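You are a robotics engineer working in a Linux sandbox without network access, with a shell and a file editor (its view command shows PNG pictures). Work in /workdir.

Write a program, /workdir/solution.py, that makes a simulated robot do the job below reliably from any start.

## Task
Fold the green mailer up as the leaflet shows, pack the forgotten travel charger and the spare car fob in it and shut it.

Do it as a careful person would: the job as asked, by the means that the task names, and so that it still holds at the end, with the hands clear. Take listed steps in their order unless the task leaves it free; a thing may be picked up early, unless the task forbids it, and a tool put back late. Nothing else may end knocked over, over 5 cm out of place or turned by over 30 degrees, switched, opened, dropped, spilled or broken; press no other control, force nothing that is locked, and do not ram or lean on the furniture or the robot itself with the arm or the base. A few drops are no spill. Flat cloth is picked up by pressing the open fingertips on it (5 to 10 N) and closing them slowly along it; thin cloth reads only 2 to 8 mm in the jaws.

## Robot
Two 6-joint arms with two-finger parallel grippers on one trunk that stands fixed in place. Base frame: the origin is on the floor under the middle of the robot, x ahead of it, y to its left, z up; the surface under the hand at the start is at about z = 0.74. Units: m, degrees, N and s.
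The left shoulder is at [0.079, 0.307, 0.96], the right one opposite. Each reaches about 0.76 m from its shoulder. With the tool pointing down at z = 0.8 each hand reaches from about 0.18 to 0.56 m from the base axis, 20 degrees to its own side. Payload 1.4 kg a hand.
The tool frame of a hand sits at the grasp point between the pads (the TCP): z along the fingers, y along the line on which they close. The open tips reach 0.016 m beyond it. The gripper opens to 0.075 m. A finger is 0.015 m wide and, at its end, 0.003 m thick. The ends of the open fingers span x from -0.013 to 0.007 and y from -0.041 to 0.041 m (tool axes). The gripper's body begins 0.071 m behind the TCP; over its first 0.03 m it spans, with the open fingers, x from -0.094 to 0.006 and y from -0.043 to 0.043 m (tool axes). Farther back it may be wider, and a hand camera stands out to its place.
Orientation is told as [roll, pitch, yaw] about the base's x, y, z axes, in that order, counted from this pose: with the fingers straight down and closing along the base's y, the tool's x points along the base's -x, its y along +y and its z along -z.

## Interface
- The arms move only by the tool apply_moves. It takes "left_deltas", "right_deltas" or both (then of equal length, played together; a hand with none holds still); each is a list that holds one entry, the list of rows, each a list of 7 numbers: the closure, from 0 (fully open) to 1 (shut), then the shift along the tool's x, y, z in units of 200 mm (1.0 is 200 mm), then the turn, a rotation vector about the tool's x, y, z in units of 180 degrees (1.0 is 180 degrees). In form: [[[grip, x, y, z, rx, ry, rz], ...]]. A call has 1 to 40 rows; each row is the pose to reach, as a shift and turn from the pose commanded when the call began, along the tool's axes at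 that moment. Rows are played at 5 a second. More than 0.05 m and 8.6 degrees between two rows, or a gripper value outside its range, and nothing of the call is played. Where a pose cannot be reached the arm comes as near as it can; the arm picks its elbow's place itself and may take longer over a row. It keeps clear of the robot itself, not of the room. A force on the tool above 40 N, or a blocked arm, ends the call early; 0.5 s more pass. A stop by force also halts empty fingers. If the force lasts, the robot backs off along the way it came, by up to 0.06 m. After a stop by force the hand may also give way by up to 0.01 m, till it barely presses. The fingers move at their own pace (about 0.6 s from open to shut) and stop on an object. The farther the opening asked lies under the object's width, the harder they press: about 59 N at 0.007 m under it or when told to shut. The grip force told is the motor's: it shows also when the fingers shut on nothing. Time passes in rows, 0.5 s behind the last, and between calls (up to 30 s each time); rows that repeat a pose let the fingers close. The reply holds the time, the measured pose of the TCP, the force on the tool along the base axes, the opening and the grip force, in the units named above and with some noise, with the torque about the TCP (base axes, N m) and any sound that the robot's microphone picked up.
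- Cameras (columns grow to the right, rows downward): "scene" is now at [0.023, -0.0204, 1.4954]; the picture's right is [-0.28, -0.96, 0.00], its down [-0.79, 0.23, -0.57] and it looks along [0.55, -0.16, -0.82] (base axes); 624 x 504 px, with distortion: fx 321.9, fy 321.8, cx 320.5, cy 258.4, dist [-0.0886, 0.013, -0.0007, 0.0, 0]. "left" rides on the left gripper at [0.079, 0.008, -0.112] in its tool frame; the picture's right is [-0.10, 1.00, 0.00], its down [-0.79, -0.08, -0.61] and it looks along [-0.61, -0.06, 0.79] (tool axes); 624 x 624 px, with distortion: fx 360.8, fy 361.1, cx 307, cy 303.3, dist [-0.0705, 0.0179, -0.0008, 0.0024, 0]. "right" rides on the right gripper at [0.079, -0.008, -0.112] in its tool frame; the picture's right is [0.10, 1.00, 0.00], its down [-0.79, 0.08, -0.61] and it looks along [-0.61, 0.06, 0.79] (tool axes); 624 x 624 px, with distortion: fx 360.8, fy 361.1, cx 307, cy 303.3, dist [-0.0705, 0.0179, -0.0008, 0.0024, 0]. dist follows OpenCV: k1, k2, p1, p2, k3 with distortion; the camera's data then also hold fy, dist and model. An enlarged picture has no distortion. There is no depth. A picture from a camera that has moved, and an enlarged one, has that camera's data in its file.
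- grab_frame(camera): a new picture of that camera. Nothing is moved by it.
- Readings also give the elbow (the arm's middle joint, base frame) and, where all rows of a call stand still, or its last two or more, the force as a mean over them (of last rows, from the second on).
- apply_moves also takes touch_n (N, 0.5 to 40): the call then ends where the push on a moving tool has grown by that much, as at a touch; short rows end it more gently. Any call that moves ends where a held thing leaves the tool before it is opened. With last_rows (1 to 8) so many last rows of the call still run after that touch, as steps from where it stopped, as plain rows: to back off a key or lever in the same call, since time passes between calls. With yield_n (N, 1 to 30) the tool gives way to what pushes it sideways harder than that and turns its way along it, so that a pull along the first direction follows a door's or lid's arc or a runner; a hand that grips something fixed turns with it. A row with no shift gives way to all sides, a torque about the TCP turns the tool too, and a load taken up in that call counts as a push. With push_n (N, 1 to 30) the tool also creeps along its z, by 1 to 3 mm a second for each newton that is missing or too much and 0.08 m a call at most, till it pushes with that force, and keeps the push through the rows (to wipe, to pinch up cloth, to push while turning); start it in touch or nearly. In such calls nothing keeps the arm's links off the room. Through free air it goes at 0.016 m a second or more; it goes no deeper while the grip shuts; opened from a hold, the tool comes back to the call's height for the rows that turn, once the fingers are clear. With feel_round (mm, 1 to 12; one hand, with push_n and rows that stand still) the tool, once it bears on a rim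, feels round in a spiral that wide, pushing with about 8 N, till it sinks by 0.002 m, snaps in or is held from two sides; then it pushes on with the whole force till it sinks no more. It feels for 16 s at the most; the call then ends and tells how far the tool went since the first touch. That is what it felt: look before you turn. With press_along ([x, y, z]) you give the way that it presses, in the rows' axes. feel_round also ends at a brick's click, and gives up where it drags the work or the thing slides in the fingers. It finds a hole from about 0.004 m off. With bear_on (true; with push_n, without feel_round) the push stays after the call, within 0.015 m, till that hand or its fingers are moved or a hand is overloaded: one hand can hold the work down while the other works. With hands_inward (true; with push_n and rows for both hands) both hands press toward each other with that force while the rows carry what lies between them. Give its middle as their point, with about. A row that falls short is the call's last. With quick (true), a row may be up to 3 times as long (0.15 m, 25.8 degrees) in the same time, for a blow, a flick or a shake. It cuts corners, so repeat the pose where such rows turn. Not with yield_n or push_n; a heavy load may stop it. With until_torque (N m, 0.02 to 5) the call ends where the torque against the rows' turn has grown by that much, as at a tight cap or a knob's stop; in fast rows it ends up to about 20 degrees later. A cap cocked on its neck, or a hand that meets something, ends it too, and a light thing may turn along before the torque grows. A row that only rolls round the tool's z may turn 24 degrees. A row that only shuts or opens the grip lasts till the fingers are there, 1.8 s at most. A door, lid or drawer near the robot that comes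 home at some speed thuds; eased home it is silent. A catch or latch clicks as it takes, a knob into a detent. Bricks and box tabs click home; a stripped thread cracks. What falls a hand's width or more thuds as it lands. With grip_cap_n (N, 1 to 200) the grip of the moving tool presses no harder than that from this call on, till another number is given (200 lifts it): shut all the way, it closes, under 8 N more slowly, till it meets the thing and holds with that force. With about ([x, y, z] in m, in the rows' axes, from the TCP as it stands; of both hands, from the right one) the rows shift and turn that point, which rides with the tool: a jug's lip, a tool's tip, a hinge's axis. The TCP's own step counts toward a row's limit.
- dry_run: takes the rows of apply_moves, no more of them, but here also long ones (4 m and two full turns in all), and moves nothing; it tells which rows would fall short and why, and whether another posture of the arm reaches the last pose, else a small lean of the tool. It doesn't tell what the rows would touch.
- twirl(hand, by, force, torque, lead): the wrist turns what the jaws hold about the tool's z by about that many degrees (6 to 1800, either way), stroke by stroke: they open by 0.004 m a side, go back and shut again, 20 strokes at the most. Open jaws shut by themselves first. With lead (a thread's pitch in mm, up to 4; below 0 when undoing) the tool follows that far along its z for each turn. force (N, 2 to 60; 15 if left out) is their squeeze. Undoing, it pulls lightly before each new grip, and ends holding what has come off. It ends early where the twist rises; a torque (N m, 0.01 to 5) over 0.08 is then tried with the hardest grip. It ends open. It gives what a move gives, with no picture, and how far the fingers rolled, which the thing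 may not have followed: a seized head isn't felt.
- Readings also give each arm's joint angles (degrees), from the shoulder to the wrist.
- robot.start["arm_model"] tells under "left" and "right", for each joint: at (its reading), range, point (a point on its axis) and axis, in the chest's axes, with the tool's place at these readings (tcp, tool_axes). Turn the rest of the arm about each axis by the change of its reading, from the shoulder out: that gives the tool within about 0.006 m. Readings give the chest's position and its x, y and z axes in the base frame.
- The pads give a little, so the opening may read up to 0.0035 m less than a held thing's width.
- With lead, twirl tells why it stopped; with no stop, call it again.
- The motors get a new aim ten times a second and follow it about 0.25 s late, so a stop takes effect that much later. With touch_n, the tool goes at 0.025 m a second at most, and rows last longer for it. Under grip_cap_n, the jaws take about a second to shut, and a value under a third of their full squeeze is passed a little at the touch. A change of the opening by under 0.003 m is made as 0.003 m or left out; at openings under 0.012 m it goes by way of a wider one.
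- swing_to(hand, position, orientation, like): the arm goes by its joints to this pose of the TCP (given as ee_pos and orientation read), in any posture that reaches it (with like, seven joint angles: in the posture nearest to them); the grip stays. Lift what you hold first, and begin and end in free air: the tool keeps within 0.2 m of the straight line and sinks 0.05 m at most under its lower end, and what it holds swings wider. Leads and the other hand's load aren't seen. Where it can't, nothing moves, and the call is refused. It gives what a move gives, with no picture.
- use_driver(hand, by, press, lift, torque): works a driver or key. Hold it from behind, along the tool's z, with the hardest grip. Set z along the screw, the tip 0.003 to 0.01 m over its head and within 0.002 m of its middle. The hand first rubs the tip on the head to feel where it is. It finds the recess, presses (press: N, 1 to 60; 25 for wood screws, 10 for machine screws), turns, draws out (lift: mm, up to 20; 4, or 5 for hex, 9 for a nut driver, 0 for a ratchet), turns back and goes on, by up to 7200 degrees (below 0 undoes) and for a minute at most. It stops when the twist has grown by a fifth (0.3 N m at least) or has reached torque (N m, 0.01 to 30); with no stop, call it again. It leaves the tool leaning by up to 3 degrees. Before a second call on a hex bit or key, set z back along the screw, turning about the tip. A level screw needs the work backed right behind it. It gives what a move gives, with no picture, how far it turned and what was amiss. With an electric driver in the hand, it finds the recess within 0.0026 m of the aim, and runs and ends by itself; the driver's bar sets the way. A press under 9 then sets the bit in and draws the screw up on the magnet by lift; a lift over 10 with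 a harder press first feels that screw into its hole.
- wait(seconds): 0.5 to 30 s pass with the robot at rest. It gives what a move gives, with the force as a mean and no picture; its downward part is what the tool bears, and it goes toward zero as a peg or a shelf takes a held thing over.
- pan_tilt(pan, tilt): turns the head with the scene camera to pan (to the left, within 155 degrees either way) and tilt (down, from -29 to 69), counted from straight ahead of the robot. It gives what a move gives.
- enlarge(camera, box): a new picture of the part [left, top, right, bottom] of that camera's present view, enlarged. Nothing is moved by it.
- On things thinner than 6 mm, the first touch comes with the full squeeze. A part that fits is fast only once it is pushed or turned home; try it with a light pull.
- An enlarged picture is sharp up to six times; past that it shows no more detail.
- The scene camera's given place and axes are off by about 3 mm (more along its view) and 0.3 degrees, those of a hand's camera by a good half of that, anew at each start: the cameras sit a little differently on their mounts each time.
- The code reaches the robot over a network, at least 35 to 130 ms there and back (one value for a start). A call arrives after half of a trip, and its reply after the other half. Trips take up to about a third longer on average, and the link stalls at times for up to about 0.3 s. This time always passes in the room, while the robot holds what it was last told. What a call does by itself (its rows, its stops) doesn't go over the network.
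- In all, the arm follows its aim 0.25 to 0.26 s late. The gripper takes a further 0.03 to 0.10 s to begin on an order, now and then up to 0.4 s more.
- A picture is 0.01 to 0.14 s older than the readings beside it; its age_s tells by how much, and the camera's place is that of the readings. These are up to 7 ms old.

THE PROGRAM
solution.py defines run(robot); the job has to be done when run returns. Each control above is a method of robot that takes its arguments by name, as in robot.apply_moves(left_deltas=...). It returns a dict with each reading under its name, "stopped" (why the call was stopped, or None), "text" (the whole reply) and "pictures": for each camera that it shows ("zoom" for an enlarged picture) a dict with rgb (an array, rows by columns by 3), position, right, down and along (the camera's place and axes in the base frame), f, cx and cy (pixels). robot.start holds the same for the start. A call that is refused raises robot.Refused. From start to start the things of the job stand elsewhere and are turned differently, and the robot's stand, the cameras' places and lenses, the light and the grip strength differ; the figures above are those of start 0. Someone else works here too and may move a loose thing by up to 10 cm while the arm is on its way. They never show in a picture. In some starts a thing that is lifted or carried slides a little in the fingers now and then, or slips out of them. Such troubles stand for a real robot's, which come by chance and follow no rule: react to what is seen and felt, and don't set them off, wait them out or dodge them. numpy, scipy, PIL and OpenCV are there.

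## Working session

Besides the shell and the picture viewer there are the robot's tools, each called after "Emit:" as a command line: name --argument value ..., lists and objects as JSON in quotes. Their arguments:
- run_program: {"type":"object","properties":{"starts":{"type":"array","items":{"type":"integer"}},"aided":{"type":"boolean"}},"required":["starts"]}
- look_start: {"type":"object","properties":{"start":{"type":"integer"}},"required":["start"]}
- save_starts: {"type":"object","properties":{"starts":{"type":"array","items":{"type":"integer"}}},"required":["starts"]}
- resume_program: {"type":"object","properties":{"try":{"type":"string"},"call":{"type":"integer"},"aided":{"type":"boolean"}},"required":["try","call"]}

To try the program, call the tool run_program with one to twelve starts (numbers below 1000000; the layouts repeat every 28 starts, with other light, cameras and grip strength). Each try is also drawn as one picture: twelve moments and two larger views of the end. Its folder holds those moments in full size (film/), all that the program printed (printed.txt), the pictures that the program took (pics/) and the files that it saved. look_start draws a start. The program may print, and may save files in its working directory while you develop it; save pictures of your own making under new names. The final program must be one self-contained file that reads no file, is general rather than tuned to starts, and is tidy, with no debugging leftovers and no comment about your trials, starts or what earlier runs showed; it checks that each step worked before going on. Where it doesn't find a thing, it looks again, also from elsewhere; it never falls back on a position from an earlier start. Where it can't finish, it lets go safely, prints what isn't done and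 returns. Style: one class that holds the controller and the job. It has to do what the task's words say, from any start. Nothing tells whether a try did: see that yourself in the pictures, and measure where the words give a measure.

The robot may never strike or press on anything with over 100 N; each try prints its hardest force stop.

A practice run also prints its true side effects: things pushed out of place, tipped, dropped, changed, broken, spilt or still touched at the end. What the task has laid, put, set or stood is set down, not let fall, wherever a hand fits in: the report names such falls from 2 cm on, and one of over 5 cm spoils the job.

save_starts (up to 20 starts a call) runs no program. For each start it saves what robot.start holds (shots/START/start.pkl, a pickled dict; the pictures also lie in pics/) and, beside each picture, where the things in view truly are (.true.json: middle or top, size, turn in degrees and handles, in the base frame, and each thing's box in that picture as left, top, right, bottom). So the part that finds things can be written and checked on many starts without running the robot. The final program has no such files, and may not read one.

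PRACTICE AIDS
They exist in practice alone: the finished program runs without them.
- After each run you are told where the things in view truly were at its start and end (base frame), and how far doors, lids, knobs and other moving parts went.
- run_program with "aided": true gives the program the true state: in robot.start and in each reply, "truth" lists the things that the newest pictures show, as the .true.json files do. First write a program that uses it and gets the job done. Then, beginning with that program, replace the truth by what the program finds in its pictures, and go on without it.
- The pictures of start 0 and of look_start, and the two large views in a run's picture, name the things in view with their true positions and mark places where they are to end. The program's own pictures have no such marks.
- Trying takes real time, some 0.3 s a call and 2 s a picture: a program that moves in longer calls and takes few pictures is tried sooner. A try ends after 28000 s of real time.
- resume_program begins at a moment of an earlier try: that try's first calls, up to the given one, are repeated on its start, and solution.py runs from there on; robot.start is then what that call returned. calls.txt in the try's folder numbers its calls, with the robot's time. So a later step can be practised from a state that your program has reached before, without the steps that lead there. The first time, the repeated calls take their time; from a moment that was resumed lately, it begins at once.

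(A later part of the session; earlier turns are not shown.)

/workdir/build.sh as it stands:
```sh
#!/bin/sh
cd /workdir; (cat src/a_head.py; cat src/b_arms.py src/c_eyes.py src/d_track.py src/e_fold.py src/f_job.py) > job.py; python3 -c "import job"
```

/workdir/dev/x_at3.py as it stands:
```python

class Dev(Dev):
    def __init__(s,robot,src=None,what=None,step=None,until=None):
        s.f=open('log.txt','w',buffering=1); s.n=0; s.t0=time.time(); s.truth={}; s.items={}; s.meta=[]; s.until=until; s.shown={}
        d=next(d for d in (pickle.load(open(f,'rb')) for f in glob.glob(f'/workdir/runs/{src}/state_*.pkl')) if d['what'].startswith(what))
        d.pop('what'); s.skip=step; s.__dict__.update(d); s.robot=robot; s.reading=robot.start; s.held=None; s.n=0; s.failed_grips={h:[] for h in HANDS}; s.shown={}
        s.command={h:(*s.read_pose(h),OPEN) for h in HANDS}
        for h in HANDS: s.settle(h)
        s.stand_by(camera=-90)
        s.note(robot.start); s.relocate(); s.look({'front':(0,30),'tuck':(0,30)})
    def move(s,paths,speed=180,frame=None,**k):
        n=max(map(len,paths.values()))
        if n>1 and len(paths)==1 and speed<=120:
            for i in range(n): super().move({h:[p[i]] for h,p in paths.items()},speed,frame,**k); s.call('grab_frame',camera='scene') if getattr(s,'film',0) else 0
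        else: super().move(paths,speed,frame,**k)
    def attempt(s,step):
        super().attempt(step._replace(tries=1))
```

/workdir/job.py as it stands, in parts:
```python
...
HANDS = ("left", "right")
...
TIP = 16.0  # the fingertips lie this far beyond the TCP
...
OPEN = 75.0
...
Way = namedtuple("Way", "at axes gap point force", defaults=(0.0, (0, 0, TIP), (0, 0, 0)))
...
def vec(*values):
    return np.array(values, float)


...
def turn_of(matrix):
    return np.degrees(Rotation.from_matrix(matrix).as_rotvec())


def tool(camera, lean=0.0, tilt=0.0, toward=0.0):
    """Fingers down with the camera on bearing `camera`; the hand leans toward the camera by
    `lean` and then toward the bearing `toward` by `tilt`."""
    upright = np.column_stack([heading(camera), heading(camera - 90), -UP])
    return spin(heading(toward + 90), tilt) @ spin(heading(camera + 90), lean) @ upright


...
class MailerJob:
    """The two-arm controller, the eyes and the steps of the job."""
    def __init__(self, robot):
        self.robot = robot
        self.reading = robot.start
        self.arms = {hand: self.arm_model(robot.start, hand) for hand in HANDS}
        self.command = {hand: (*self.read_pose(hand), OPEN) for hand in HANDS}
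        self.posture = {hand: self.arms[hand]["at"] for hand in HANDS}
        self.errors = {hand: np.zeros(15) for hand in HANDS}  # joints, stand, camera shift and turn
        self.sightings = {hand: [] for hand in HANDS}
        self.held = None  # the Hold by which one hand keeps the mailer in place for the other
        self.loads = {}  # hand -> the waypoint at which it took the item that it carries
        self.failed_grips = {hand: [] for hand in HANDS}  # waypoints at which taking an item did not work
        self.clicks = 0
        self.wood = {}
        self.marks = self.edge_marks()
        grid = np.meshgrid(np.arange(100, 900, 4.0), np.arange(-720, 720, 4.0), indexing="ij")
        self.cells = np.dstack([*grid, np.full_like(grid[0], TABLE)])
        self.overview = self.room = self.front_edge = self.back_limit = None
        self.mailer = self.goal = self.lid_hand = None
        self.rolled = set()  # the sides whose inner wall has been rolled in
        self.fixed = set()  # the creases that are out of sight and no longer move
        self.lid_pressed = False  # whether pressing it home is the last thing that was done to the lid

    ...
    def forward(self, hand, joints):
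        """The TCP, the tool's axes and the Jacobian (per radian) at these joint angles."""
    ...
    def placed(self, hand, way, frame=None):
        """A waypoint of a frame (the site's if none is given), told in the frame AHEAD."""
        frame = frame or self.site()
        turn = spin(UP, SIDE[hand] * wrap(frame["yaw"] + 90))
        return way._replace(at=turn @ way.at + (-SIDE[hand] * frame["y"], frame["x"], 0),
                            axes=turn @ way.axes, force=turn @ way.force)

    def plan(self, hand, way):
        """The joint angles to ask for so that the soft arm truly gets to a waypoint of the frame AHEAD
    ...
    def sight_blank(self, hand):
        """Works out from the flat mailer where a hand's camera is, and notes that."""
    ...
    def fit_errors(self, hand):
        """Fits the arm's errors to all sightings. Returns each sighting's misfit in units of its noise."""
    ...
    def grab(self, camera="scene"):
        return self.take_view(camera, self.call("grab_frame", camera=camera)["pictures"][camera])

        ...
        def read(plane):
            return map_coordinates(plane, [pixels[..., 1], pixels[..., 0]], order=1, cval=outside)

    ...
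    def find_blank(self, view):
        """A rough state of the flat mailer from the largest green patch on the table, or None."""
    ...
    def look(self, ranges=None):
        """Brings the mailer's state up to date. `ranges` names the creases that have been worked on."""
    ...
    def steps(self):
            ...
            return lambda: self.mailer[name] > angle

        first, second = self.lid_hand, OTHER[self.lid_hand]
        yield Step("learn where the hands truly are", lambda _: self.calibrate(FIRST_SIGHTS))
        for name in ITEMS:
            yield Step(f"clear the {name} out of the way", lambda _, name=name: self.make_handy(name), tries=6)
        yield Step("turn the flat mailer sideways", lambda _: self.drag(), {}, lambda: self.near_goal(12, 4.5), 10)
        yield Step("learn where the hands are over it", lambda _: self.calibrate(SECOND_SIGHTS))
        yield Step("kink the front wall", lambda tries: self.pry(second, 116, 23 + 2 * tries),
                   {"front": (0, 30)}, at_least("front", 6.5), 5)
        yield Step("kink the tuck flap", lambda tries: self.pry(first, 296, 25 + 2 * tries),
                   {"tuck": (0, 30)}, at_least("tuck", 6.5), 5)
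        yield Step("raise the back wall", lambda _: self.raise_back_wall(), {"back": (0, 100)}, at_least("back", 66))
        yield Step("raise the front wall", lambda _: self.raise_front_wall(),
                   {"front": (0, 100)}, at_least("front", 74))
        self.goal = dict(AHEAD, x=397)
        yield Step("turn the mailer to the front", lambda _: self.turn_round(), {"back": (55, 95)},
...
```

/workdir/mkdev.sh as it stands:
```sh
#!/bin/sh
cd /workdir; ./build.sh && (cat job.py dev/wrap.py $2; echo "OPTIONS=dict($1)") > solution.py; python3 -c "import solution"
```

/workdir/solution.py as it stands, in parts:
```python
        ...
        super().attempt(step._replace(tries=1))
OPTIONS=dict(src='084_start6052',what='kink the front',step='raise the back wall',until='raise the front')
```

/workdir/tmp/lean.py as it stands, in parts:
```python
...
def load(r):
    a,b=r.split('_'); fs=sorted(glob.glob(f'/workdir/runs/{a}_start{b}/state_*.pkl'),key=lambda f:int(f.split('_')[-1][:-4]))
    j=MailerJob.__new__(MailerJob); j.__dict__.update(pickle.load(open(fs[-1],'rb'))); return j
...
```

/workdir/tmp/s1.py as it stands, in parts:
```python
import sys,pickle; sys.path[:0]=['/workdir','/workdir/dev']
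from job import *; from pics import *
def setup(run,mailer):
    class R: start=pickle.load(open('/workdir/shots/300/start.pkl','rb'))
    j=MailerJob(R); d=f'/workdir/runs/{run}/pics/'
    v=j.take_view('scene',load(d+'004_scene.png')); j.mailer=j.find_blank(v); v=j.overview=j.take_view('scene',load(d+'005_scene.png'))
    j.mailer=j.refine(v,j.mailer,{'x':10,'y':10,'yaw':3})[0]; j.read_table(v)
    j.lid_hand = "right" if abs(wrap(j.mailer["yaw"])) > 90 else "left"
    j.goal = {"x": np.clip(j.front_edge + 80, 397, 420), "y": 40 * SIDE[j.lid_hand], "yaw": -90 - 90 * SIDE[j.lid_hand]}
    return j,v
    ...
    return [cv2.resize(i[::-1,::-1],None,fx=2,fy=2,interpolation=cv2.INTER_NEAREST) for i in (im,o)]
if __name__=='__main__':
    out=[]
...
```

View /workdir/tmp/a.png

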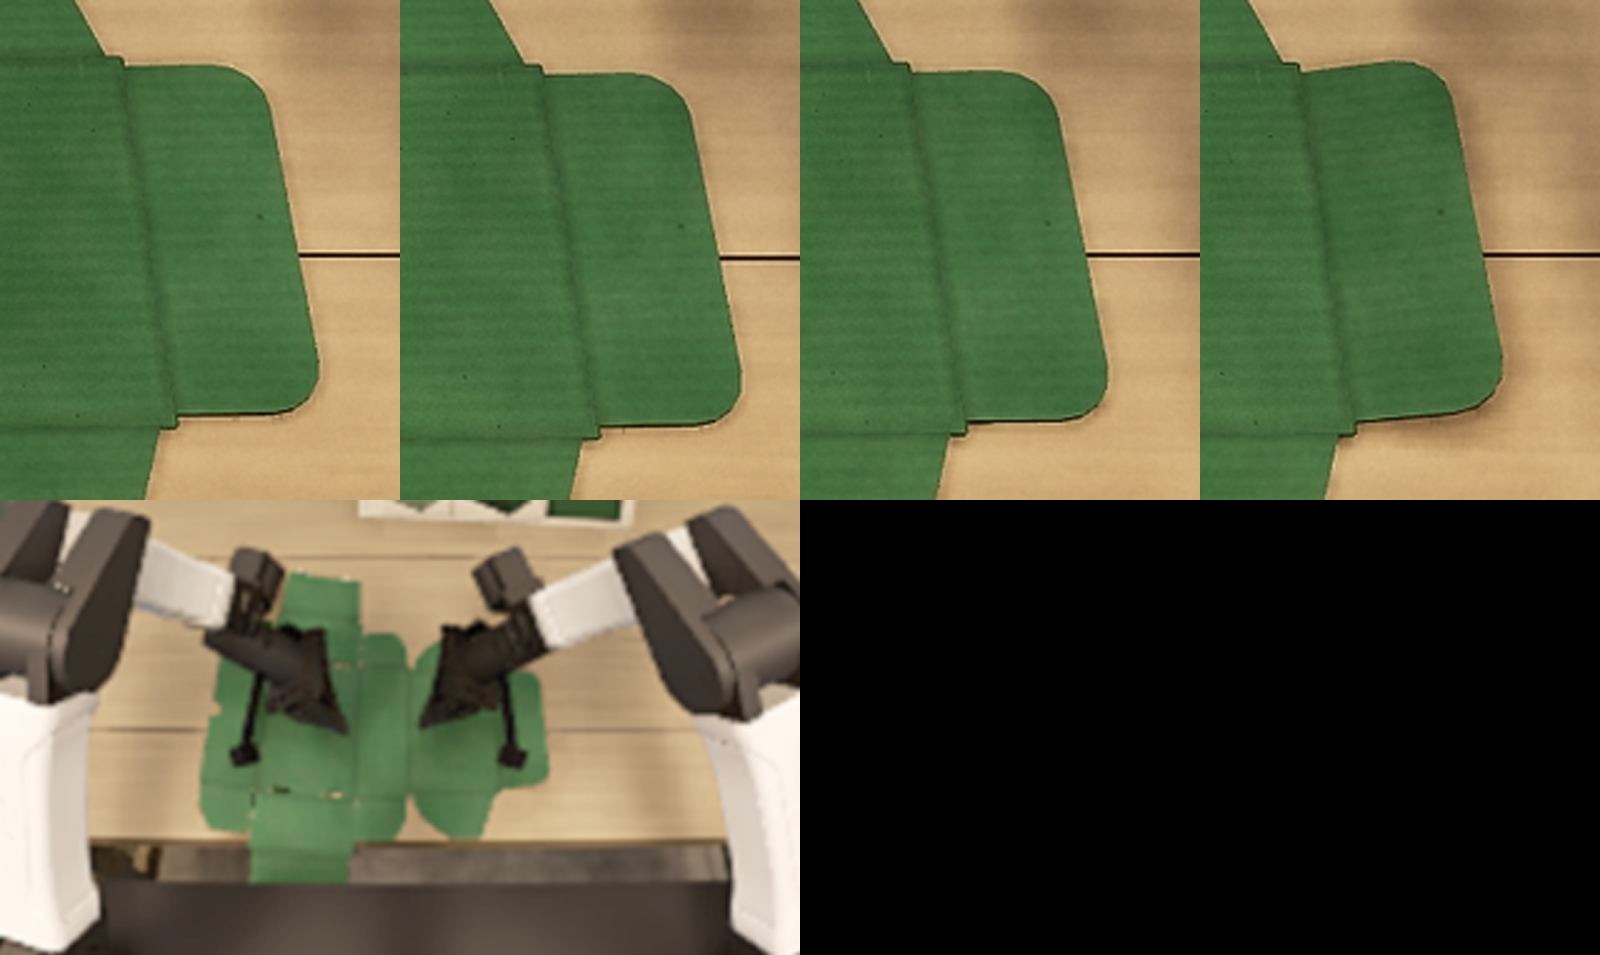

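Emit:
resume_program --try "083_start6052" --call 232 --aided true

```text
start 6052: the program ran to its end; ended at 263 s after 74 calls; force stops 0; side effects: none; picture: runs/085_start6052/film.png
truly, at the start (base frame, m): green mailer middle [0.38, -0.023, 0.741], turned -94.0 degrees; forgotten travel charger middle [0.517, 0.191, 0.75], turned -83.0 degrees; green mailer inside top [0.384, -0.023, 0.743], turned -94.0 degrees; spare car fob middle [0.415, -0.405, 0.748], turned -149.0 degrees; green mailer right wall top middle [0.37, -0.19, 0.741], turned to 0.0 degrees (shut 90.0, open 0.0); green mailer right outer wall middle [0.372, -0.153, 0.741], turned to -0.0 degrees (shut 90.0, open 0.0); green mailer right inner wall middle [0.367, -0.226, 0.741], turned to 0.0 degrees (shut 90.0, open 0.0); green mailer right front ear middle [0.283, -0.136, 0.741], turned to -0.0 degrees (shut 90.0, open 0.0); green mailer right back ear middle [0.462, -0.147, 0.741], turned to 0.0 degrees (shut 90.0, open 0.0); green mailer front wall middle [0.29, -0.017, 0.741], turned to 0.0 degrees (shut 90.0, open 0.0); green mailer back wall middle [0.471, -0.029, 0.741], turned to -0.0 degrees (shut 90.0, open 0.0); green mailer right lid wing middle [0.553, -0.144, 0.741], turned to 0.0 degrees (shut 90.0, open 0.0); green mailer lid middle [0.56, -0.035, 0.741], turned to -0.0 degrees (shut 90.0, open 0.0); green mailer left front ear middle [0.298, 0.101, 0.741], turned to -0.0 degrees (shut 90.0, open 0.0); green mailer left inner wall middle [0.393, 0.18, 0.741], turned to 0.0 degrees (shut 90.0, open 0.0); green mailer left outer wall middle [0.388, 0.107, 0.741], turned to -0.0 degrees (shut 90.0, open 0.0)
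truly, at the end (base frame, m): green mailer middle [0.386, 0.026, 0.741], turned -179.0 degrees; forgotten travel charger middle [0.572, 0.278, 0.75], turned -4.0 degrees; green mailer inside top [0.386, 0.022, 0.743], turned -179.0 degrees; spare car fob middle [0.407, -0.474, 0.748], turned 154.0 degrees; green mailer tuck flap middle [0.387, -0.064, 0.947], turned to 13.4 degrees (shut 90.0, open 0.0); green mailer lid middle [0.387, -0.055, 0.862], turned to 0.4 degrees (shut 90.0, open 0.0); green mailer front wall middle [0.385, 0.116, 0.748], turned to 12.1 degrees (shut 90.0, open 0.0); green mailer right lid wing middle [0.277, -0.056, 0.862], turned to 0.4 degrees (shut 90.0, open 0.0); green mailer left lid wing middle [0.497, -0.053, 0.862], turned to 0.3 degrees (shut 90.0, open 0.0); green mailer right front ear middle [0.266, 0.113, 0.748], turned to 0.1 degrees (shut 90.0, open 0.0); green mailer left front ear middle [0.504, 0.116, 0.748], turned to 0.2 degrees (shut 90.0, open 0.0); green mailer back wall middle [0.387, -0.038, 0.775], turned to 79.0 degrees (shut 90.0, open 0.0); green mailer right back ear middle [0.269, -0.04, 0.773], turned to -1.0 degrees (shut 90.0, open 0.0); green mailer left back ear middle [0.506, -0.037, 0.773], turned to -1.0 degrees (shut 90.0, open 0.0); green mailer right outer wall middle [0.256, 0.024, 0.742], turned to 0.0 degrees (shut 90.0, open 0.0); green mailer left outer wall middle [0.516, 0.028, 0.742], turned to 0.0 degrees (shut 90.0, open 0.0)
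truly, parts that move: green mailer right wall top turns from 90 (shut) to 0 (open) degrees: 0 at the start, -0.1 to 0 on the way, -0.1 at the end; green mailer right outer wall turns from 90 (shut) to 0 (open) degrees: -0 at the start, -0 to 0.5 on the way, 0 at the end; green mailer right inner wall turns from 90 (shut) to 0 (open) degrees: 0 at the start, -0.1 to 0 on the way, -0.1 at the end; green mailer right front ear turns from 90 (shut) to 0 (open) degrees: -0 at the start, -0 to 0.1 on the way, 0.1 at the end; green mailer right back ear turns from 90 (shut) to 0 (open) degrees: 0 at the start, -6.6 to 0.5 on the way, -1 at the end; green mailer front wall turns from 90 (shut) to 0 (open) degrees: 0 at the start, 0 to 36.4 on the way, 12.1 at the end; green mailer back wall turns from 90 (shut) to 0 (open) degrees: -0 at the start, -0.1 to 138.2 on the way, 79 at the end; green mailer right lid wing turns from 90 (shut) to 0 (open) degrees: 0 at the start, 0 to 0.4 on the way, 0.4 at the end
```

```bash
cd /workdir && W=200 dev/l.sh 085_6052 "raise the back"; head -12 runs/085_start6052/log.txt | cut -c1-200; ls runs/083_start6052/pics | grep png | head -50 | tr '\n' ' '; cat src/c_eyes.py | sed -n 1,215p
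```

```text
[6 t209] === raise the back wall (wall 11)
[8 t214]  l[30,0,43] e[0,1,1] F[-1,1,1] | 
[10 t215]  l[30,0,12] e[1,0,0] F[-1,0,0] | 
[12 t216]  l[30,0,3] e[1,-1,0] F[-1,0,2] | 
[14 t217]  l[30,0,3] e[3,-3,-6] F[0,-1,13] | 
[16 t220]  r[310,0,48] e[-1,0,1] F[-2,1,1] | 
[18 t221]  r[310,0,10] e[0,-1,1] F[0,1,1] | 
[20 t222]  r[310,0,2] e[2,1,-3] F[-1,0,0] | 
[20 t222]   table dz 3.4
[22 t223]  r[310,0,7] e[-1,-1,-1] F[-2,1,1] | 
[24 t224]  r[281,0,7] e[3,-1,-2] F[1,-1,-1] | 
[26 t225]  r[277,0,30] e[4,0,-1] F[-1,0,1] |  B3 L3 T15
[28 t226]  r[258,0,67] e[3,0,-2] F[0,-1,0] |  B10 L8 T17
[30 t228]  r[222,0,74] e[4,-1,-8] F[3,-4,-3] |  B14 L11 T15
[32 t229]  r[190,0,78] e[5,-1,-7] F[-1,0,-1] |  B21 T14
[34 t230]  r[155,0,121] e[3,-1,-6] F[0,-2,-1] |  B42
[36 t231]  r[101,0,154] e[1,1,-6] F[2,-1,-2] |  B67
[38 t232]  r[36,0,163] e[1,-1,-2] F[-1,-2,-2] |  B92 L9
[40 t234]  r[121,0,146] e[2,0,-1] F[-2,0,0] |  B63 L4
[42 t235]  r[181,0,87] e[1,0,0] F[-2,2,1] |  B37 L1
[44 t237]  r[150,0,50] e[0,1,1] F[-1,0,1] | 
[46 t238]  r[108,0,19] e[1,1,2] F[0,0,0] | 
[48 t239]  r[101,0,30] e[0,-1,1] F[1,0,0] |  B40
[50 t240]  r[92,0,40] e[1,-1,-1] F[0,-1,-1] |  B48
[52 t241]  r[77,0,50] e[0,-1,0] F[0,-1,-1] |  B68
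[54 t242]  r[59,0,54] e[0,-2,-3] F[0,-3,-2] |  B86
[56 t243]  r[41,0,51] e[1,-2,-5] F[-1,-4,0] |  B107
[58 t244]  r[29,0,45] e[2,-3,-6] F[1,-2,1] |  B123
[60 t245]  r[15,0,31] e[8,-3,0] F[-2,-6,6] |  RBE-5 B137 LBE-5
[63 t256]  r[29,0,45] e[3,-2,-5] F[1,-1,0] |  RBE-1 B122 LBE-1
[65 t257]  r[50,0,53] e[1,0,-1] F[1,0,0] |  B97
[67 t258]  r[72,0,51] e[0,1,1] F[-1,0,1] |  B79
[69 t259]  r[89,0,43] e[1,0,1] F[-2,1,2] | 
[71 t261]  r[240,0,90] e[0,-2,-1] F[2,0,-1] l[60,0,63] e[0,-2,-2] F[2,0,-1] | 
[73 t263]  l[270,375,175] e[0,0,-2] F[-2,-1,-1] r[270,375,175] e[0,0,-1] F[2,1,0] | 
[74 t263] LOOK(0.7s) x389(+2.8) y23(-2.8) yaw-179(-0.3) F4(-8) B80(+1) T13(+0)
[74 t263] === raise the front wall (wall 91)
[4 t209]  l[270,375,175] e[0,-1,0] F[2,0,0] r[270,375,175] e[-1,-1,-1] F[0,0,0] |  x387 y25 yaw-179 F12 T13
[5 t209] RELOCATE x392(+4.8) y23(-1.9) yaw-178(+0.6) F-4(-16) T-0(-13) LBE-3(-3)
[6 t209] LOOK(1.9s) x391(+4.2) y23(-2.5) yaw-179(-0.4) F3(-9) B-3(-3) T14(+1) LBE-4(-4)
[6 t209] === raise the back wall (wall 11)
[8 t214]  l[30,0,43] e[0,1,1] F[-1,1,1] | 
[10 t215]  l[30,0,12] e[1,0,0] F[-1,0,0] | 
[12 t216]  l[30,0,3] e[1,-1,0] F[-1,0,2] | 
[14 t217]  l[30,0,3] e[3,-3,-6] F[0,-1,13] | 
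[16 t220]  r[310,0,48] e[-1,0,1] F[-2,1,1] | 
[18 t221]  r[310,0,10] e[0,-1,1] F[0,1,1] | 
[20 t222]  r[310,0,2] e[2,1,-3] F[-1,0,0] | 
[20 t222]   table dz 3.4
000_left.png 000_right.png 000_scene.png 004_scene.png 005_scene.png 006_zoom.png 009_left.png 010_right.png 014_left.png 015_right.png 019_left.png 020_right.png 024_left.png 025_right.png 029_left.png 030_right.png 033_zoom.png 034_zoom.png 037_scene.png 038_zoom.png 046_left.png 050_left.png 068_zoom.png 072_scene.png 073_zoom.png 081_left.png 085_left.png 100_scene.png 101_zoom.png 103_zoom.png 106_scene.png 107_zoom.png 115_right.png 118_right.png 134_scene.png 135_zoom.png 137_zoom.png 145_scene.png 146_zoom.png 154_scene.png 155_zoom.png 163_scene.png 164_zoom.png 167_left.png 168_right.png 172_left.png 173_right.png 176_left.png 177_right.png 181_zoom.png     # ------------------------------------------------------------------ pictures

    def take_view(self, camera, picture):
        """A picture with its camera's data in mm and with maps of where it is green or wood-coloured."""
        rgb = cv2.GaussianBlur(picture["rgb"].astype(np.float32), (0, 0), 0.7) + 4
        red, green, blue = rgb[..., 0], rgb[..., 1], rgb[..., 2]
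        rival = np.maximum(red, 0.95 * blue)
        view = {
            "rgb": rgb,
            "place": 1000 * vec(*picture["position"]),
            "axes": np.array([picture["right"], picture["down"], picture["along"]], float),
            "focal": vec(picture["f"], picture.get("fy", picture["f"])),
            "centre": vec(picture["cx"], picture["cy"]),
            "dist": vec(*picture.get("dist", [0] * 5)),
            "green": np.clip(((green - rival) / (green + rival) - 0.02) / 0.13, 0, 1),
        }
        if camera != "scene" or camera not in self.wood:
            grid = np.array([(x, y, TABLE) for x in range(340, 640, 10) for y in range(-450, 450, 10)])
            pixels = self.project(view, grid)
            colours = self.sample(rgb, pixels)[self.sample(view["green"], pixels, 1) < 0.3]
            if len(colours) > 50:
                bright = colours[:, 0] > 0.6 * np.percentile(colours[:, 0], 80)
                self.wood[camera] = np.median(colours[bright], axis=0)
        wood = view["wood"] = self.wood.get(camera, np.median(rgb, axis=(0, 1)))
        warmth = (red - blue) / (red + blue) > 0.5 * (wood[0] - wood[2]) / (wood[0] + wood[2])
        view["warm"] = (warmth & (red > 0.45 * wood[0]) & (view["green"] < 0.5)).astype(np.float32)
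        return view

    def grab(self, camera="scene"):
        return self.take_view(camera, self.call("grab_frame", camera=camera)["pictures"][camera])

    def enlarge(self, points, view=None):
        """An enlarged part of the scene camera's view that holds these points."""
        view = view or self.overview
        pixels = self.project(view, points)
        size = vec(*view["green"].shape[::-1])
        half = size / 2 * np.clip((np.ptp(pixels, axis=0) / size).max(), 0.17, 1)
        middle = np.clip((pixels.min(axis=0) + pixels.max(axis=0)) / 2, half, size - half)
        box = [int(edge) for edge in (*(middle - half), *(middle + half))]
        return self.take_view("scene", self.call("enlarge", camera="scene", box=box)["pictures"]["zoom"])

    @staticmethod
    def project(view, points):
        """The pixels at which points of the base frame show."""
        local = (points - view["place"]) @ view["axes"].T
        flat = np.clip(local[..., :2] / np.maximum(local[..., 2:], 1.0), -2, 2)
        x, y = flat[..., 0], flat[..., 1]
        k1, k2, p1, p2, k3 = view["dist"]
        r2 = np.minimum(x * x + y * y, 2.5)
        scale = 1 + r2 * (k1 + r2 * (k2 + r2 * k3))
        bent = np.stack([x * scale + 2 * p1 * x * y + p2 * (r2 + 2 * x * x),
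                         y * scale + p1 * (r2 + 2 * y * y) + 2 * p2 * x * y], axis=-1)
        return view["centre"] + view["focal"] * bent

    @staticmethod
    def sample(image, pixels, outside=0.0):
        def read(plane):
            return map_coordinates(plane, [pixels[..., 1], pixels[..., 0]], order=1, cval=outside)

        if image.ndim == 2:
            return read(image)
        return np.stack([read(image[..., k]) for k in range(3)], axis=-1)

    @staticmethod
    def adjusted(view, state):
        """The view with its camera shifted and turned as the state says."""
        if CAMERA_SHIFT[0] not in state:
            return view
        return dict(view, place=view["place"] + [state[key] for key in CAMERA_SHIFT],
                    axes=spin([state[key] for key in CAMERA_TURN]).T @ view["axes"])

    # ------------------------------------------------------------------ seeing the mailer

    @staticmethod
    def edge_marks():
        """Points along every panel's outline: panel, place, outward direction and whether it is cut."""
        marks = []
        for index, (name, (_, crease, away, outline)) in enumerate(PANELS.items()):
            creases = [panel[1:3] for panel in PANELS.values() if panel[0] == name]
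            creases += [(crease, away)] * (crease is not None)
            for start, end in zip(outline, np.roll(outline, -1, axis=0)):
                outward = np.cross(unit(end - start), UP)
                cut = not any(abs((start - point) @ way) + abs((end - point) @ way) < 1
                              for point, way in creases)
                count = max(1, int(np.linalg.norm(end - start) / 5))
                for share in (np.arange(count) + 0.5) / count:
                    point = start + share * (end - start)
                    if not (name == "front" and cut and abs(point[0]) < 13):
                        marks.append((index, point, outward, cut))
        return tuple(np.array(column) for column in zip(*marks))

    @staticmethod
    def panel_frames(state):
        """Each panel's turn and origin in the base frame."""
        frames = {"base": (spin(UP, state["yaw"]), vec(state["x"], state["y"], TABLE + CARD / 2))}
        for name in CREASES:
            parent, crease, away, _ = PANELS[name]
            fold = spin((away[1], -away[0], 0), state[name])
            axes, origin = frames[parent]
            frames[name] = (axes @ fold, axes @ (crease - fold @ crease) + origin)
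        return frames

    def outlines(self, state):
        return [PANELS[name][3] @ axes.T + origin
                for name, (axes, origin) in self.panel_frames(state).items()]

    def telling_marks(self, state, eye):
        """The marks at which the green should be seen to end, their places on the panels' faces,
        and which of them are cut edges that show in front of other panels."""
        panel, point, outward, cut = self.marks
        frames = list(self.panel_frames(state).values())
        axes = np.array([frame[0] for frame in frames])[panel]
        places = np.einsum("nij,nj->ni", axes, point) + np.array([frame[1] for frame in frames])[panel]
        sight = np.einsum("nji,nj->ni", axes, unit(eye - places))
        along = np.cross(UP, outward)
        across = unit(np.cross(along, sight))
        across *= np.sign(np.sum(across * outward, axis=1))[:, None]
        beside = places + 1.6 * np.einsum("nij,nj->ni", axes, across)
        distance = np.linalg.norm(beside - eye, axis=1)
        covered, hidden = np.zeros((2, len(panel)), bool)
        for (turn, origin), (*_, outline) in zip(frames, PANELS.values()):
            start, rays = (eye - origin) @ turn, unit(beside - eye) @ turn
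            reach = -start[2] / np.where(np.abs(rays[:, 2]) < 1e-6, 1e-6, rays[:, 2])
            normals = np.cross(np.roll(outline, -1, axis=0) - outline, UP)
            hit = ((start + reach[:, None] * rays) @ normals.T <= np.sum(outline * normals, axis=1)).all(1)
            covered |= hit
            hidden |= hit & (reach < distance)
        inset = cut & covered & ~hidden & (np.sum(sight * outward, axis=1) > 0.4)
        face = np.where(cut[:, None], UP * np.sign(sight[:, 2:]), across) * CARD / 2
        chosen = np.flatnonzero(~covered | inset)
        return chosen, (point + face)[chosen], across[chosen], inset[chosen]

    def mark_pixels(self, view, state, chosen, points):
        frames = list(self.panel_frames(state).values())
        panel = self.marks[0][chosen]
        axes = np.array([frame[0] for frame in frames])[panel]
        origins = np.array([frame[1] for frame in frames])[panel]
        return self.project(self.adjusted(view, state), np.einsum("nij,nj->ni", axes, points) + origins)

    def silhouette(self, view, state):
        mask = np.zeros(view["green"].shape, np.uint8)
        for outline in self.outlines(state):
            rim = np.linspace(outline, np.roll(outline, -1, axis=0), 3, endpoint=False)
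            pixels = self.project(self.adjusted(view, state), rim.transpose(1, 0, 2).reshape(-1, 3))
            cv2.fillPoly(mask, [np.round(8 * pixels).astype(np.int32)], 1, shift=3)
        return mask

    def label_pixels(self, view, state):
        """Where the white label on the lid's outside shows."""
        axes, origin = self.panel_frames(state)["lid"]
        label, mask = LABEL @ axes.T + origin, np.zeros(view["green"].shape, np.uint8)
        if (label[0] - view["place"]) @ axes[:, 2] > 0:
            cv2.fillConvexPoly(mask, np.round(8 * self.project(view, label)).astype(np.int32), 1, shift=3)
        return mask > 0

    def likeness(self, view, state, with_edges):
        """How much of the picture's green the mailer explains in this state, less the wood it covers."""
        if "evidence" not in view:
            view["evidence"] = 1.15 * view["green"] - 0.85 * view["warm"] - 0.15
        score = float(view["evidence"][self.silhouette(view, state) > 0].sum())
        label = self.label_pixels(view, state)
        score += float(np.sum(2 * (view["rgb"][label][:, 2] > 0.9 * view["wood"][2]) - 2 * view["green"][label]))
        if with_edges:
            chosen, points, across, inset = self.telling_marks(state, view["place"])
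            pixels = self.mark_pixels(view, state, chosen[inset], (points + across)[inset])
            pixels_per_mm = view["focal"][0] / (view["place"][2] - TABLE)
            score += 30 * pixels_per_mm ** 2 * (0.2 - self.sample(view["evidence"], pixels)).clip(-0.3).sum()
        return score

    def scan(self, view, state, ranges):
        """Tries each named value through its range in turn and keeps what looks most alike."""
        state = dict(state)
        for _ in range(2 if len(ranges) > 1 else 1):
            for key, (low, high) in ranges.items():
                values = np.linspace(low, high, 41)
                scores = [self.likeness(view, {**state, key: value}, key in CREASES) for value in values]
                state[key] = values[np.argmax(scores - 1e-3 * np.abs(values - state[key]))]
        return state

    def find_edges(self, view, state, reach):
        """Looks to both sides of each telling mark for the place where the green ends."""
        chosen, points, across, _ = self.telling_marks(state, self.adjusted(view, state)["place"])
        pixels = self.mark_pixels(view, state, chosen, points)
        along = np.cross(UP, self.marks[2][chosen])
        tangent = unit(self.mark_pixels(view, state, chosen, points + along) - pixels)
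        normal = tangent[:, ::-1] * (1, -1)
        outward = self.mark_pixels(view, state, chosen, points + across) - pixels
        normal *= np.sign(np.sum(normal * outward, axis=1))[:, None]
        steps = np.arange(-reach - 3, reach + 3.1, 0.5)
        line = pixels[:, None] + steps[:, None] * normal[:, None]
        green, warm = self.sample(view["green"], line, np.nan), self.sample(view["warm"], line)
        drop = np.nan_to_num(green[:, 3:-9] - green[:, 9:-3]) * (warm[:, 8:-4] + warm[:, 11:-1] > 0.5)
        steps = steps[6:-6]
        best = np.argmax(drop * np.exp(-0.5 * (steps / reach) ** 2), axis=1)
        weight = drop.clip(0) * (np.abs(steps - steps[best, None]) < 2.6)
        offset = weight @ steps / (weight.sum(axis=1) + 1e-9)
        found = drop[np.arange(len(best)), best] > 0.5
        return chosen[found], points[found], (pixels + offset[:, None] * normal)[found], normal[found]

    def refine(self, view, state, spread):
        """Fits the values named in `spread` to the picture's edges. Returns the state, its covariance
        and the number of matched marks on each panel."""
        keys, sigma = list(spread), vec(*spread.values())
        start = vec(*(state[key] for key in keys))
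        change = np.zeros(len(keys))
        for reach in (14, 14, 8, 8, 5, 3, 3):
            state = {**state, **dict(zip(keys, start + change))}
            chosen, points, edges, normal = self.find_edges(view, state, reach)

            def misses(trial):
                return np.sum((edges - self.mark_pixels(view, trial, chosen, points)) * normal, axis=1)

            miss = misses(state)
            slopes = np.array([(miss - misses({**state, key: state[key] + 0.1})) / 0.1 for key in keys]).T
            step = np.zeros(len(keys))
```

```bash
cd /workdir && cat > tmp/c3.py <<'X'
import sys,pickle; sys.path[:0]=['/workdir','/workdir/dev']
from job import *; from pics import *
np.set_printoptions(precision=1,suppress=True,linewidth=220)
def replay(run,ref,first,second):
    st=next(d for d in (pickle.load(open(f,'rb')) for f in glob.glob(f'/workdir/runs/{ref}/state_*.pkl')) if d['what'].startswith('kink the front'))
    d=f'/workdir/runs/{run}/pics/'
    class J(MailerJob):
        def __init__(s): s.__dict__.update(st)
        def call(s,name,**kw):
            p=load(d+s.next); cam=kw['camera']
            if cam!='scene':
                mount=st['sightings'][cam][0][1]; rows=np.array([p['right'],p['down'],p['along']])
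                axes=Rotation.from_matrix(rows.T@mount[1]).as_matrix(); s.pose=(1000*vec(*p['position'])-axes@mount[0],axes)
            return dict(pictures={cam:p,'zoom':p})
        def read_pose(s,h): return s.pose
    j=J(); j.errors={h:np.zeros(15) for h in HANDS}; j.sightings={h:[] for h in HANDS}; j.wood={}
    j.next='004_scene.png'; j.mailer=j.find_blank(j.grab()); j.next='005_scene.png'; j.overview=j.grab(); j.next='006_zoom.png'; j.look()
    for k,ns in enumerate((first,second)):
        if k:
            for n in ns[0]:
                j.mailer=dict(st['mailer']); j.next=f'{n:03d}_zoom.png'; j.look()
            ns=ns[1:]
        print({k:round(j.mailer[k],1) for k in ('x','y','yaw')})
        for n in ns:
            for i,h in enumerate(HANDS):
                j.next=f'{n+i:03d}_{h}.png'; j.posture[h]=vec(0,30,85,40,90,0); j.sight_blank(h); j.fit_errors(h)
        for h in HANDS:
            m=j.fit_errors(h); print(h,j.errors[h],m)
            j.sightings[h]=[s for s,x in zip(j.sightings[h],m) if x<2.5]; j.fit_errors(h)
    return j,st
if __name__=='__main__':
    j,st=replay('083_start6052','084_start6052',(9,14,19,24,29),((164,),167,172,176))
    for h in HANDS: print('ref',h,st['errors'][h])
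    pickle.dump((j.errors,j.sightings),open('/workdir/tmp/cal083.pkl','wb'))
    # where the hand would be by the other calibration
    ref=MailerJob.__new__(MailerJob); ref.__dict__.update(st)
    for h,w in (('right',Way(vec(304,0,0),tool(-90,0,10),OPEN,(0,-OPEN/2,TIP))),('right',Way(vec(310,0,2.5),tool(-90,0,55))),('right',Way(vec(190,0,78),tool(-90,4,80))),('left',Way(vec(30,0,3),tool(-90,0,53)))):
        q=j.plan(h,j.placed(h,w))[0]; a=j.forward(h,q+j.errors[h][:6]); b=j.forward(h,q+st['errors'][h][:6])
        print(h,w.at,(b[0]+st['errors'][h][6:9]+b[1]@w.point)-(a[0]+j.errors[h][6:9]+a[1]@w.point),turn_of(b[1]@a[1].T))
X
cd tmp; python3 c3.py
```

```text
{'x': np.float64(383.3), 'y': np.float64(-24.9), 'yaw': np.float64(-93.8)}
left [ 0.5  0.9  1.   4.4  0.8  0.9 28.6  2.  -0.5 -1.6 -0.8  0.9  0.   0.1  0. ] [1.3 0.4 0.6 0.6 1. ]
right [-0.2 -0.5  0.9 -2.4  0.5  1.8 -4.7 -0.6 -1.4 -0.6 -0.2 -0.  -0.1  0.   0. ] [0.2 0.3 0.2 0.6 0.6]
{'x': np.float64(390.4), 'y': np.float64(39.6), 'yaw': np.float64(-178.2)}
left [-0.   0.9  1.2  4.3  0.6  0.4 28.  -0.8  1.4 -1.9 -1.4  1.5 -0.1  0.   0. ] [1.5 0.5 0.4 0.6 1.  1.6 0.6 0.5]
right [-0.1 -0.9  1.  -2.1  0.6  1.8 -3.2 -0.7 -5.1 -0.1 -0.7 -0.7 -0.3 -0.   0. ] [0.5 0.5 0.5 0.9 0.3 1.  0.6 1.4]
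ref left [-0.1  1.1  1.4  4.   0.6  0.4 27.9 -0.8  3.1 -2.1 -1.5  1.7 -0.1  0.   0. ]
ref right [-0.  -0.8  1.2 -2.5  0.5  1.8 -2.9 -0.8 -3.6 -0.  -0.7 -0.7 -0.3  0.   0. ]
right [304.   0.   0.] [ 0.1 -0.1 -0.2] [ 0. -0. -0.]
right [310.    0.    2.5] [-0.2  0.1 -0.3] [ 0. -0. -0.]
right [190.   0.  78.] [-0.3 -0.  -0. ] [ 0. -0. -0.]
left [30.  0.  3.] [-0.8  0.5  0.4] [-0. -0.  0.]
```

```bash
cd /workdir && python3 - <<'X'
s=open('dev/x_at3.py').read()
s=s[:s.index('    def move')]+'''    def attempt(s,step):
        super().attempt(step._replace(tries=min(step.tries,3)))
'''
open('dev/x_at4.py','w').write(s)
X
./mkdev.sh "src='084_start6052',what='kink the front',step='kink the tuck flap',until='raise the front'" dev/x_at4.py; grep -n "enlarge" runs/083_start6052/calls.txt | sed -n '12,30p' | tr '\n' ';'; grep ' T ' tmp/p1.txt | cut -c1-130; grep -h -A8 "=== raise the back" runs/0[5-8]*/log.txt | grep "table dz" | awk '{printf "%s ", $NF}'
```

```text
132:132 98.0 s enlarge;140:140 107.9 s enlarge;148:148 116.8 s enlarge;163:163 129.8 s enlarge;164:164 130.3 s enlarge;181:181 148.7 s enlarge;198:198 168.8 s enlarge;215:215 186.6 s enlarge;232:232 204.8 s enlarge;258:258 241.9 s enlarge;260:260 243.4 s enlarge;286:286 281.0 s enlarge;288:288 282.5 s enlarge;314:314 320.1 s enlarge;316:316 321.6 s enlarge;056 155  T l 1 dz  1.9 edge [-2,-1,0] pin [2,-2,-5] [-2,-2,26] grip [3,-2,-5] w 72.4 roll w 69.0 ['31', '11']  sx16
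056 156  T l 1 dz  -1.0 edge [-1,-2,0] pin [3,-3,-4] [-2,-2,28] grip [4,-3,-4] w 71.8 roll w 68.3 ['32', '12']  sx1
056 158  T l 1 dz  -0.6 edge [-1,-1,0] pin [3,-2,-4] [0,-3,27] grip [4,-2,-4] w 73.5 roll w 69.5 ['32', '11']  sx11
056 159  T l 1 dz  -6.0 edge [-2,0,1] pin [3,-1,-3] [0,-1,28] grip [4,-2,-4] w 71.5 roll w 67.7 ['32', '12']  sx-2
056 161  T r 1 dz  2.2 edge [-1,-2,0] pin [3,-3,-3] [0,2,27] grip [4,-4,-3] w 73.3 roll w 64.0 ['5']  sx-3
056 161  T r 2 dz  0.6 edge [1,0,0] pin [3,-1,-3] [0,2,29] grip [4,-2,-3] w 71.1 roll w 66.7 ['41', '17']  sx-3
056 162  T r 1 dz  -2.5 edge [0,1,1] pin [3,-1,-4] [1,3,27] grip [3,-1,-4] w 73.7 roll w 69.6 ['32', '12']  sx4
056 163  T r 1 dz  -3.1 edge [-2,0,1] pin [2,-1,-4] [0,2,28] grip [5,-3,-4] w 69.4 roll w 67.2 ['33', '12']  sx3
056 165  T r 1 dz  -0.4 edge [0,2,1] pin [3,-1,-3] [0,2,29] grip [4,-1,-3] w 70.8 roll w 66.9 ['32', '12']  sx-3
056 166  T r 1 dz  -2.1 edge [-3,1,1] pin [3,0,-4] [0,4,27] grip [3,0,-4] w 73.1 roll w 69.5 ['32', '11']  sx7
056 167  T l 1 dz  -0.4 edge [-2,0,0] pin [5,-2,-4] [0,-2,29] grip [5,-2,-4] w 71.5 roll w 41.9 ['6']  sx-1
056 167  T l 2 dz  -0.2 edge [-2,0,0] pin [3,-1,-4] [1,-2,27] grip [4,-1,-4] w 71.0 roll w 64.2 ['41', '17']  sx-1
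057 168  T r 1 dz  1.7 edge [-3,-1,0] pin [1,-1,-5] [0,3,27] grip [2,-1,-5] w 72.7 roll w 69.0 ['32', '12']  sx2
057 171  T r 1 dz  1.4 edge [-2,0,1] pin [4,-2,-5] [1,2,27] grip [4,-1,-4] w 73.2 roll w 48.4 []  sx8
057 171  T r 2 dz  -0.2 edge [-1,1,0] pin [3,0,-4] [0,2,26] grip [3,0,-4] w 73.2 roll w 54.2 ['7']  sx8
057 173  T r 1 dz  -1.7 edge [-2,0,0] pin [3,0,-5] [0,2,27] grip [5,0,-5] w 69.5 roll w 65.4 ['32', '12']  sx9
057 177  T r 1 dz  1.1 edge [-2,0,0] pin [4,0,-4] [-1,2,27] grip [5,-1,-4] w 71.8 roll w 67.9 ['33', '12']  sx4
057 181  T l 1 dz  0.8 edge [-1,-1,0] pin [3,-2,-4] [-1,-2,27] grip [4,-4,-4] w 72.1 roll w 69.6 ['33', '12']  sx3
057 183  T l 1 dz  -2.7 edge [-2,0,1] pin [3,-1,-4] [-1,-2,27] grip [4,-1,-4] w 72.1 roll w 69.0 ['32', '12']  sx14
057 185  T r 1 dz  -0.4 edge [0,0,1] pin [4,-1,-3] [0,2,29] grip [5,-1,-3] w 70.4 roll w 66.3 ['33', '12']  sx1
057 187  T l 1 dz  -0.1 edge [-1,-1,0] pin [4,-1,-3] [0,-4,30] grip [5,-2,-3] w 71.0 roll w 67.0 ['33', '12']  sx-2
057 194  T r 1 dz  0.2 edge [-2,0,1] pin [3,0,-5] [-1,4,27] grip [5,-2,-5] w 70.6 roll w 67.1 ['31', '12']  sx10
057 195  T l 1 dz  -0.4 edge [-2,0,0] pin [2,-2,-4] [1,-2,28] grip [3,-1,-4] w 72.8 roll w 51.1 ['4']  sx1
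057 195  T l 2 dz  0.0 edge [-2,0,1] pin [4,-2,-4] [-1,-2,28] grip [4,-3,-4] w 71.7 roll w 45.1 []  sx1
057 195  T l 3 dz  0.3 edge [-1,-1,1] pin [2,-2,-4] [-1,-3,28] grip [3,-4,-4] w 73.1 roll w 66.5 ['42', '17']  sx1
060 197  T r 1 dz  -0.1 edge [0,-1,0] pin [3,-1,-4] [0,1,29] grip [4,-3,-4] w 71.4 roll w 67.3 ['32', '11']  sx1
060 198  T l 1 dz  2.0 edge [0,-1,0] pin [3,-1,-5] [0,-1,28] grip [5,-1,-5] w 70.9 roll w 67.1 ['32', '12']  sx6
060 200  T r 1 dz  -1.8 edge [-3,0,1] pin [4,-1,-3] [0,0,28] grip [5,-2,-3] w 72.2 roll w 68.0 ['33', '12']  sx-5
060 202  T l 1 dz  -3.9 edge [0,0,0] pin [4,-3,-3] [0,-2,30] grip [5,-4,-3] w 70.8 roll w 67.0 ['32', '12']  sx-10
060 203  T l 1 dz  2.1 edge [-2,0,0] pin [2,-2,-6] [-1,-4,26] grip [3,-2,-6] w 70.9 roll w 67.5 ['32', '12']  sx8
060 204  T r 1 dz  1.1 edge [-2,0,0] pin [4,-1,-6] [-1,2,27] grip [4,-2,-6] w 73.3 roll w 71.0 ['31', '11']  sx10
060 206  T l 1 dz  -5.2 edge [1,1,1] pin [3,0,-4] [0,-4,26] grip [4,-1,-5] w 72.8 roll w 69.1 ['31', '12']  sx11
060 208  T r 1 dz  0.6 edge [-1,-1,0] pin [2,0,-5] [0,5,27] grip [3,0,-5] w 72.8 roll w 69.2 ['31', '11']  sx11
060 210  T r 1 dz  2.3 edge [-4,-1,0] pin [2,-2,-6] [0,5,26] grip [2,-2,-6] w 72.6 roll w 68.6 ['32', '11']  sx-0
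060 216  T r 1 dz  -1.1 edge [3,1,0] pin [3,0,-3] [0,2,30] grip [4,-1,-3] w 72.6 roll w 68.6 ['32', '11']  sx-7
060 220  T l 1 dz  0.8 edge [-3,0,0] pin [3,-1,-4] [-1,-2,29] grip [5,-2,-4] w 69.9 roll w 66.5 ['33', '12']  sx-0
064 197  T r 1 dz  0.1 edge [-2,0,1] pin [2,-1,-4] [0,2,29] grip [2,-2,-4] w 73.6 roll w 51.6 ['2']  sx2
064 197  T r 2 dz  0.0 edge [-1,-1,0] pin [4,-2,-4] [0,1,29] grip [5,-3,-4] w 73.4 roll w 52.1 ['4']  sx2
064 197  T r 3 dz  -0.0 edge [-1,-1,0] pin [4,-3,-4] [-1,1,29] grip [5,-4,-4] w 71.8 roll w 46.9 []  sx2
064 197  T r 4 dz  0.0 edge [1,2,1] pin [4,0,-4] [0,0,28] grip [5,-1,-4] w 73.4 roll w 66.1 ['39', '16']  sx2
064 198  T l 1 dz  1.9 edge [2,0,0] pin [2,-2,-5] [0,-5,29] grip [3,-2,-5] w 72.4 roll w 68.8 ['32', '11']  sx6
064 200  T r 1 dz  -1.6 edge [-1,0,0] pin [2,0,-2] [0,3,28] grip [5,-2,-3] w 69.6 roll w 65.9 ['32', '12']  sx-5
064 203  T l 1 dz  1.7 edge [-3,-1,0] pin [1,-1,-6] [0,-4,25] grip [2,-1,-6] w 72.8 roll w 69.6 ['31', '12']  sx8
064 206  T l 1 dz  -5.0 edge [-2,2,1] pin [4,0,-5] [0,-3,27] grip [4,0,-5] w 72.8 roll w 68.8 ['32', '12']  sx11
064 207  T l 1 dz  0.9 edge [-3,0,-1] pin [3,-1,-5] [0,-6,26] grip [3,-1,-5] w 72.5 roll w 67.7 ['31', '11']  sx10
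064 210  T r 1 dz  1.4 edge [-4,0,1] pin [4,0,-6] [0,4,28] grip [5,-1,-6] w 72.2 roll w 49.0 []  sx0
064 210  T r 2 dz  1.9 edge [-3,0,0] pin [2,-1,-5] [-1,3,26] grip [4,-2,-4] w 69.9 roll w 65.8 ['34', '13']  sx0
064 216  T r 1 dz  -1.1 edge [1,0,0] pin [3,-3,-3] [1,2,29] grip [4,-3,-4] w 73.6 roll w 69.6 ['32', '12']  sx-6
064 321  T l 1 dz  0.3 edge [-3,0,1] pin [4,-2,-4] [0,-1,28] grip [4,-1,-4] w 73.4 roll w 48.5 ['6']  sx2
064 324  T l 1 dz  -2.1 edge [-1,-1,1] pin [2,-4,-4] [0,-6,28] grip [2,-3,-4] w 72.9 roll w 44.1 ['8']  sx-1
064 326  T l 1 dz  0.3 edge [-2,-1,0] pin [2,-1,-4] [-1,-3,27] grip [2,-1,-4] w 73.4 roll w 71.0 ['32', '11']  sx4
064 333  T r 1 dz  -1.5 edge [0,0,1] pin [5,-3,-4] [0,2,28] grip [5,-2,-3] w 72.0 roll w 68.4 ['33', '13']  sx-4
068 2017 T r 1 dz  -0.6 edge [-3,-1,0] pin [4,-3,-4] [0,2,27] grip [5,-3,-4] w 71.8 roll w 68.0 ['33', '12']  sx2
068 2033 T r 1 dz  -1.5 edge [-1,0,1] pin [3,-1,-3] [-1,0,29] grip [4,-1,-3] w 71.6 roll w 54.1 ['9']  sx5
068 2045 T r 1 dz  0.2 edge [0,0,0] pin [4,-2,-4] [1,4,28] grip [5,-1,-4] w 71.8 roll w 67.9 ['33', '12']  sx-0
071 4032 T r 1 dz  1.6 edge [-3,3,0] pin [1,-1,-5] [1,5,25] grip [2,-1,-5] w 72.4 roll w 68.3 ['30', '11']  sx3
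071 4045 T l 1 dz  -1.5 edge [2,0,1] pin [2,-1,-3] [1,-3,28] grip [3,-2,-4] w 70.7 roll w 66.8 ['31', '12']  sx5
071 4048 T l 1 dz  -0.7 edge [1,0,0] pin [3,-2,-3] [-1,-4,27] grip [3,-2,-4] w 73.1 roll w 69.2 ['31', '12']  sx2
084 6048 T r 1 dz  -0.7 edge [-2,0,1] pin [2,-2,-4] [0,2,28] grip [3,-2,-4] w 70.8 roll w 67.5 ['32', '11']  sx-0
0.6 3.6 1.1 0.5 2.8 -0.3 1.2 2.8 -0.4 1.1 0.3 0.6 1.0 0.6 0.3 0.3 1.4 0.7 0.5 0.3 1.0 1.0 -0.3 1.0 1.6 1.2 1.4 0.2 1.6 0.2 0.7 0.9 0.6 0.1 1.4 -0.4 1.9 0.3 1.0 -0.2 0.1 1.0 -0.4 0.6 2.0 -0.2 0.9 1.5 -1.2 0.3 2.6 1.7 0.1 1.9 3.1 0.0 0.9 0.6 1.4 -0.3 2.6 0.0 1.2 2.0 -0.5 0.2 0.2 0.7 0.7 0.2 -0.5 -0.0 3.2 -0.2 0.7 1.0 3.4 
```

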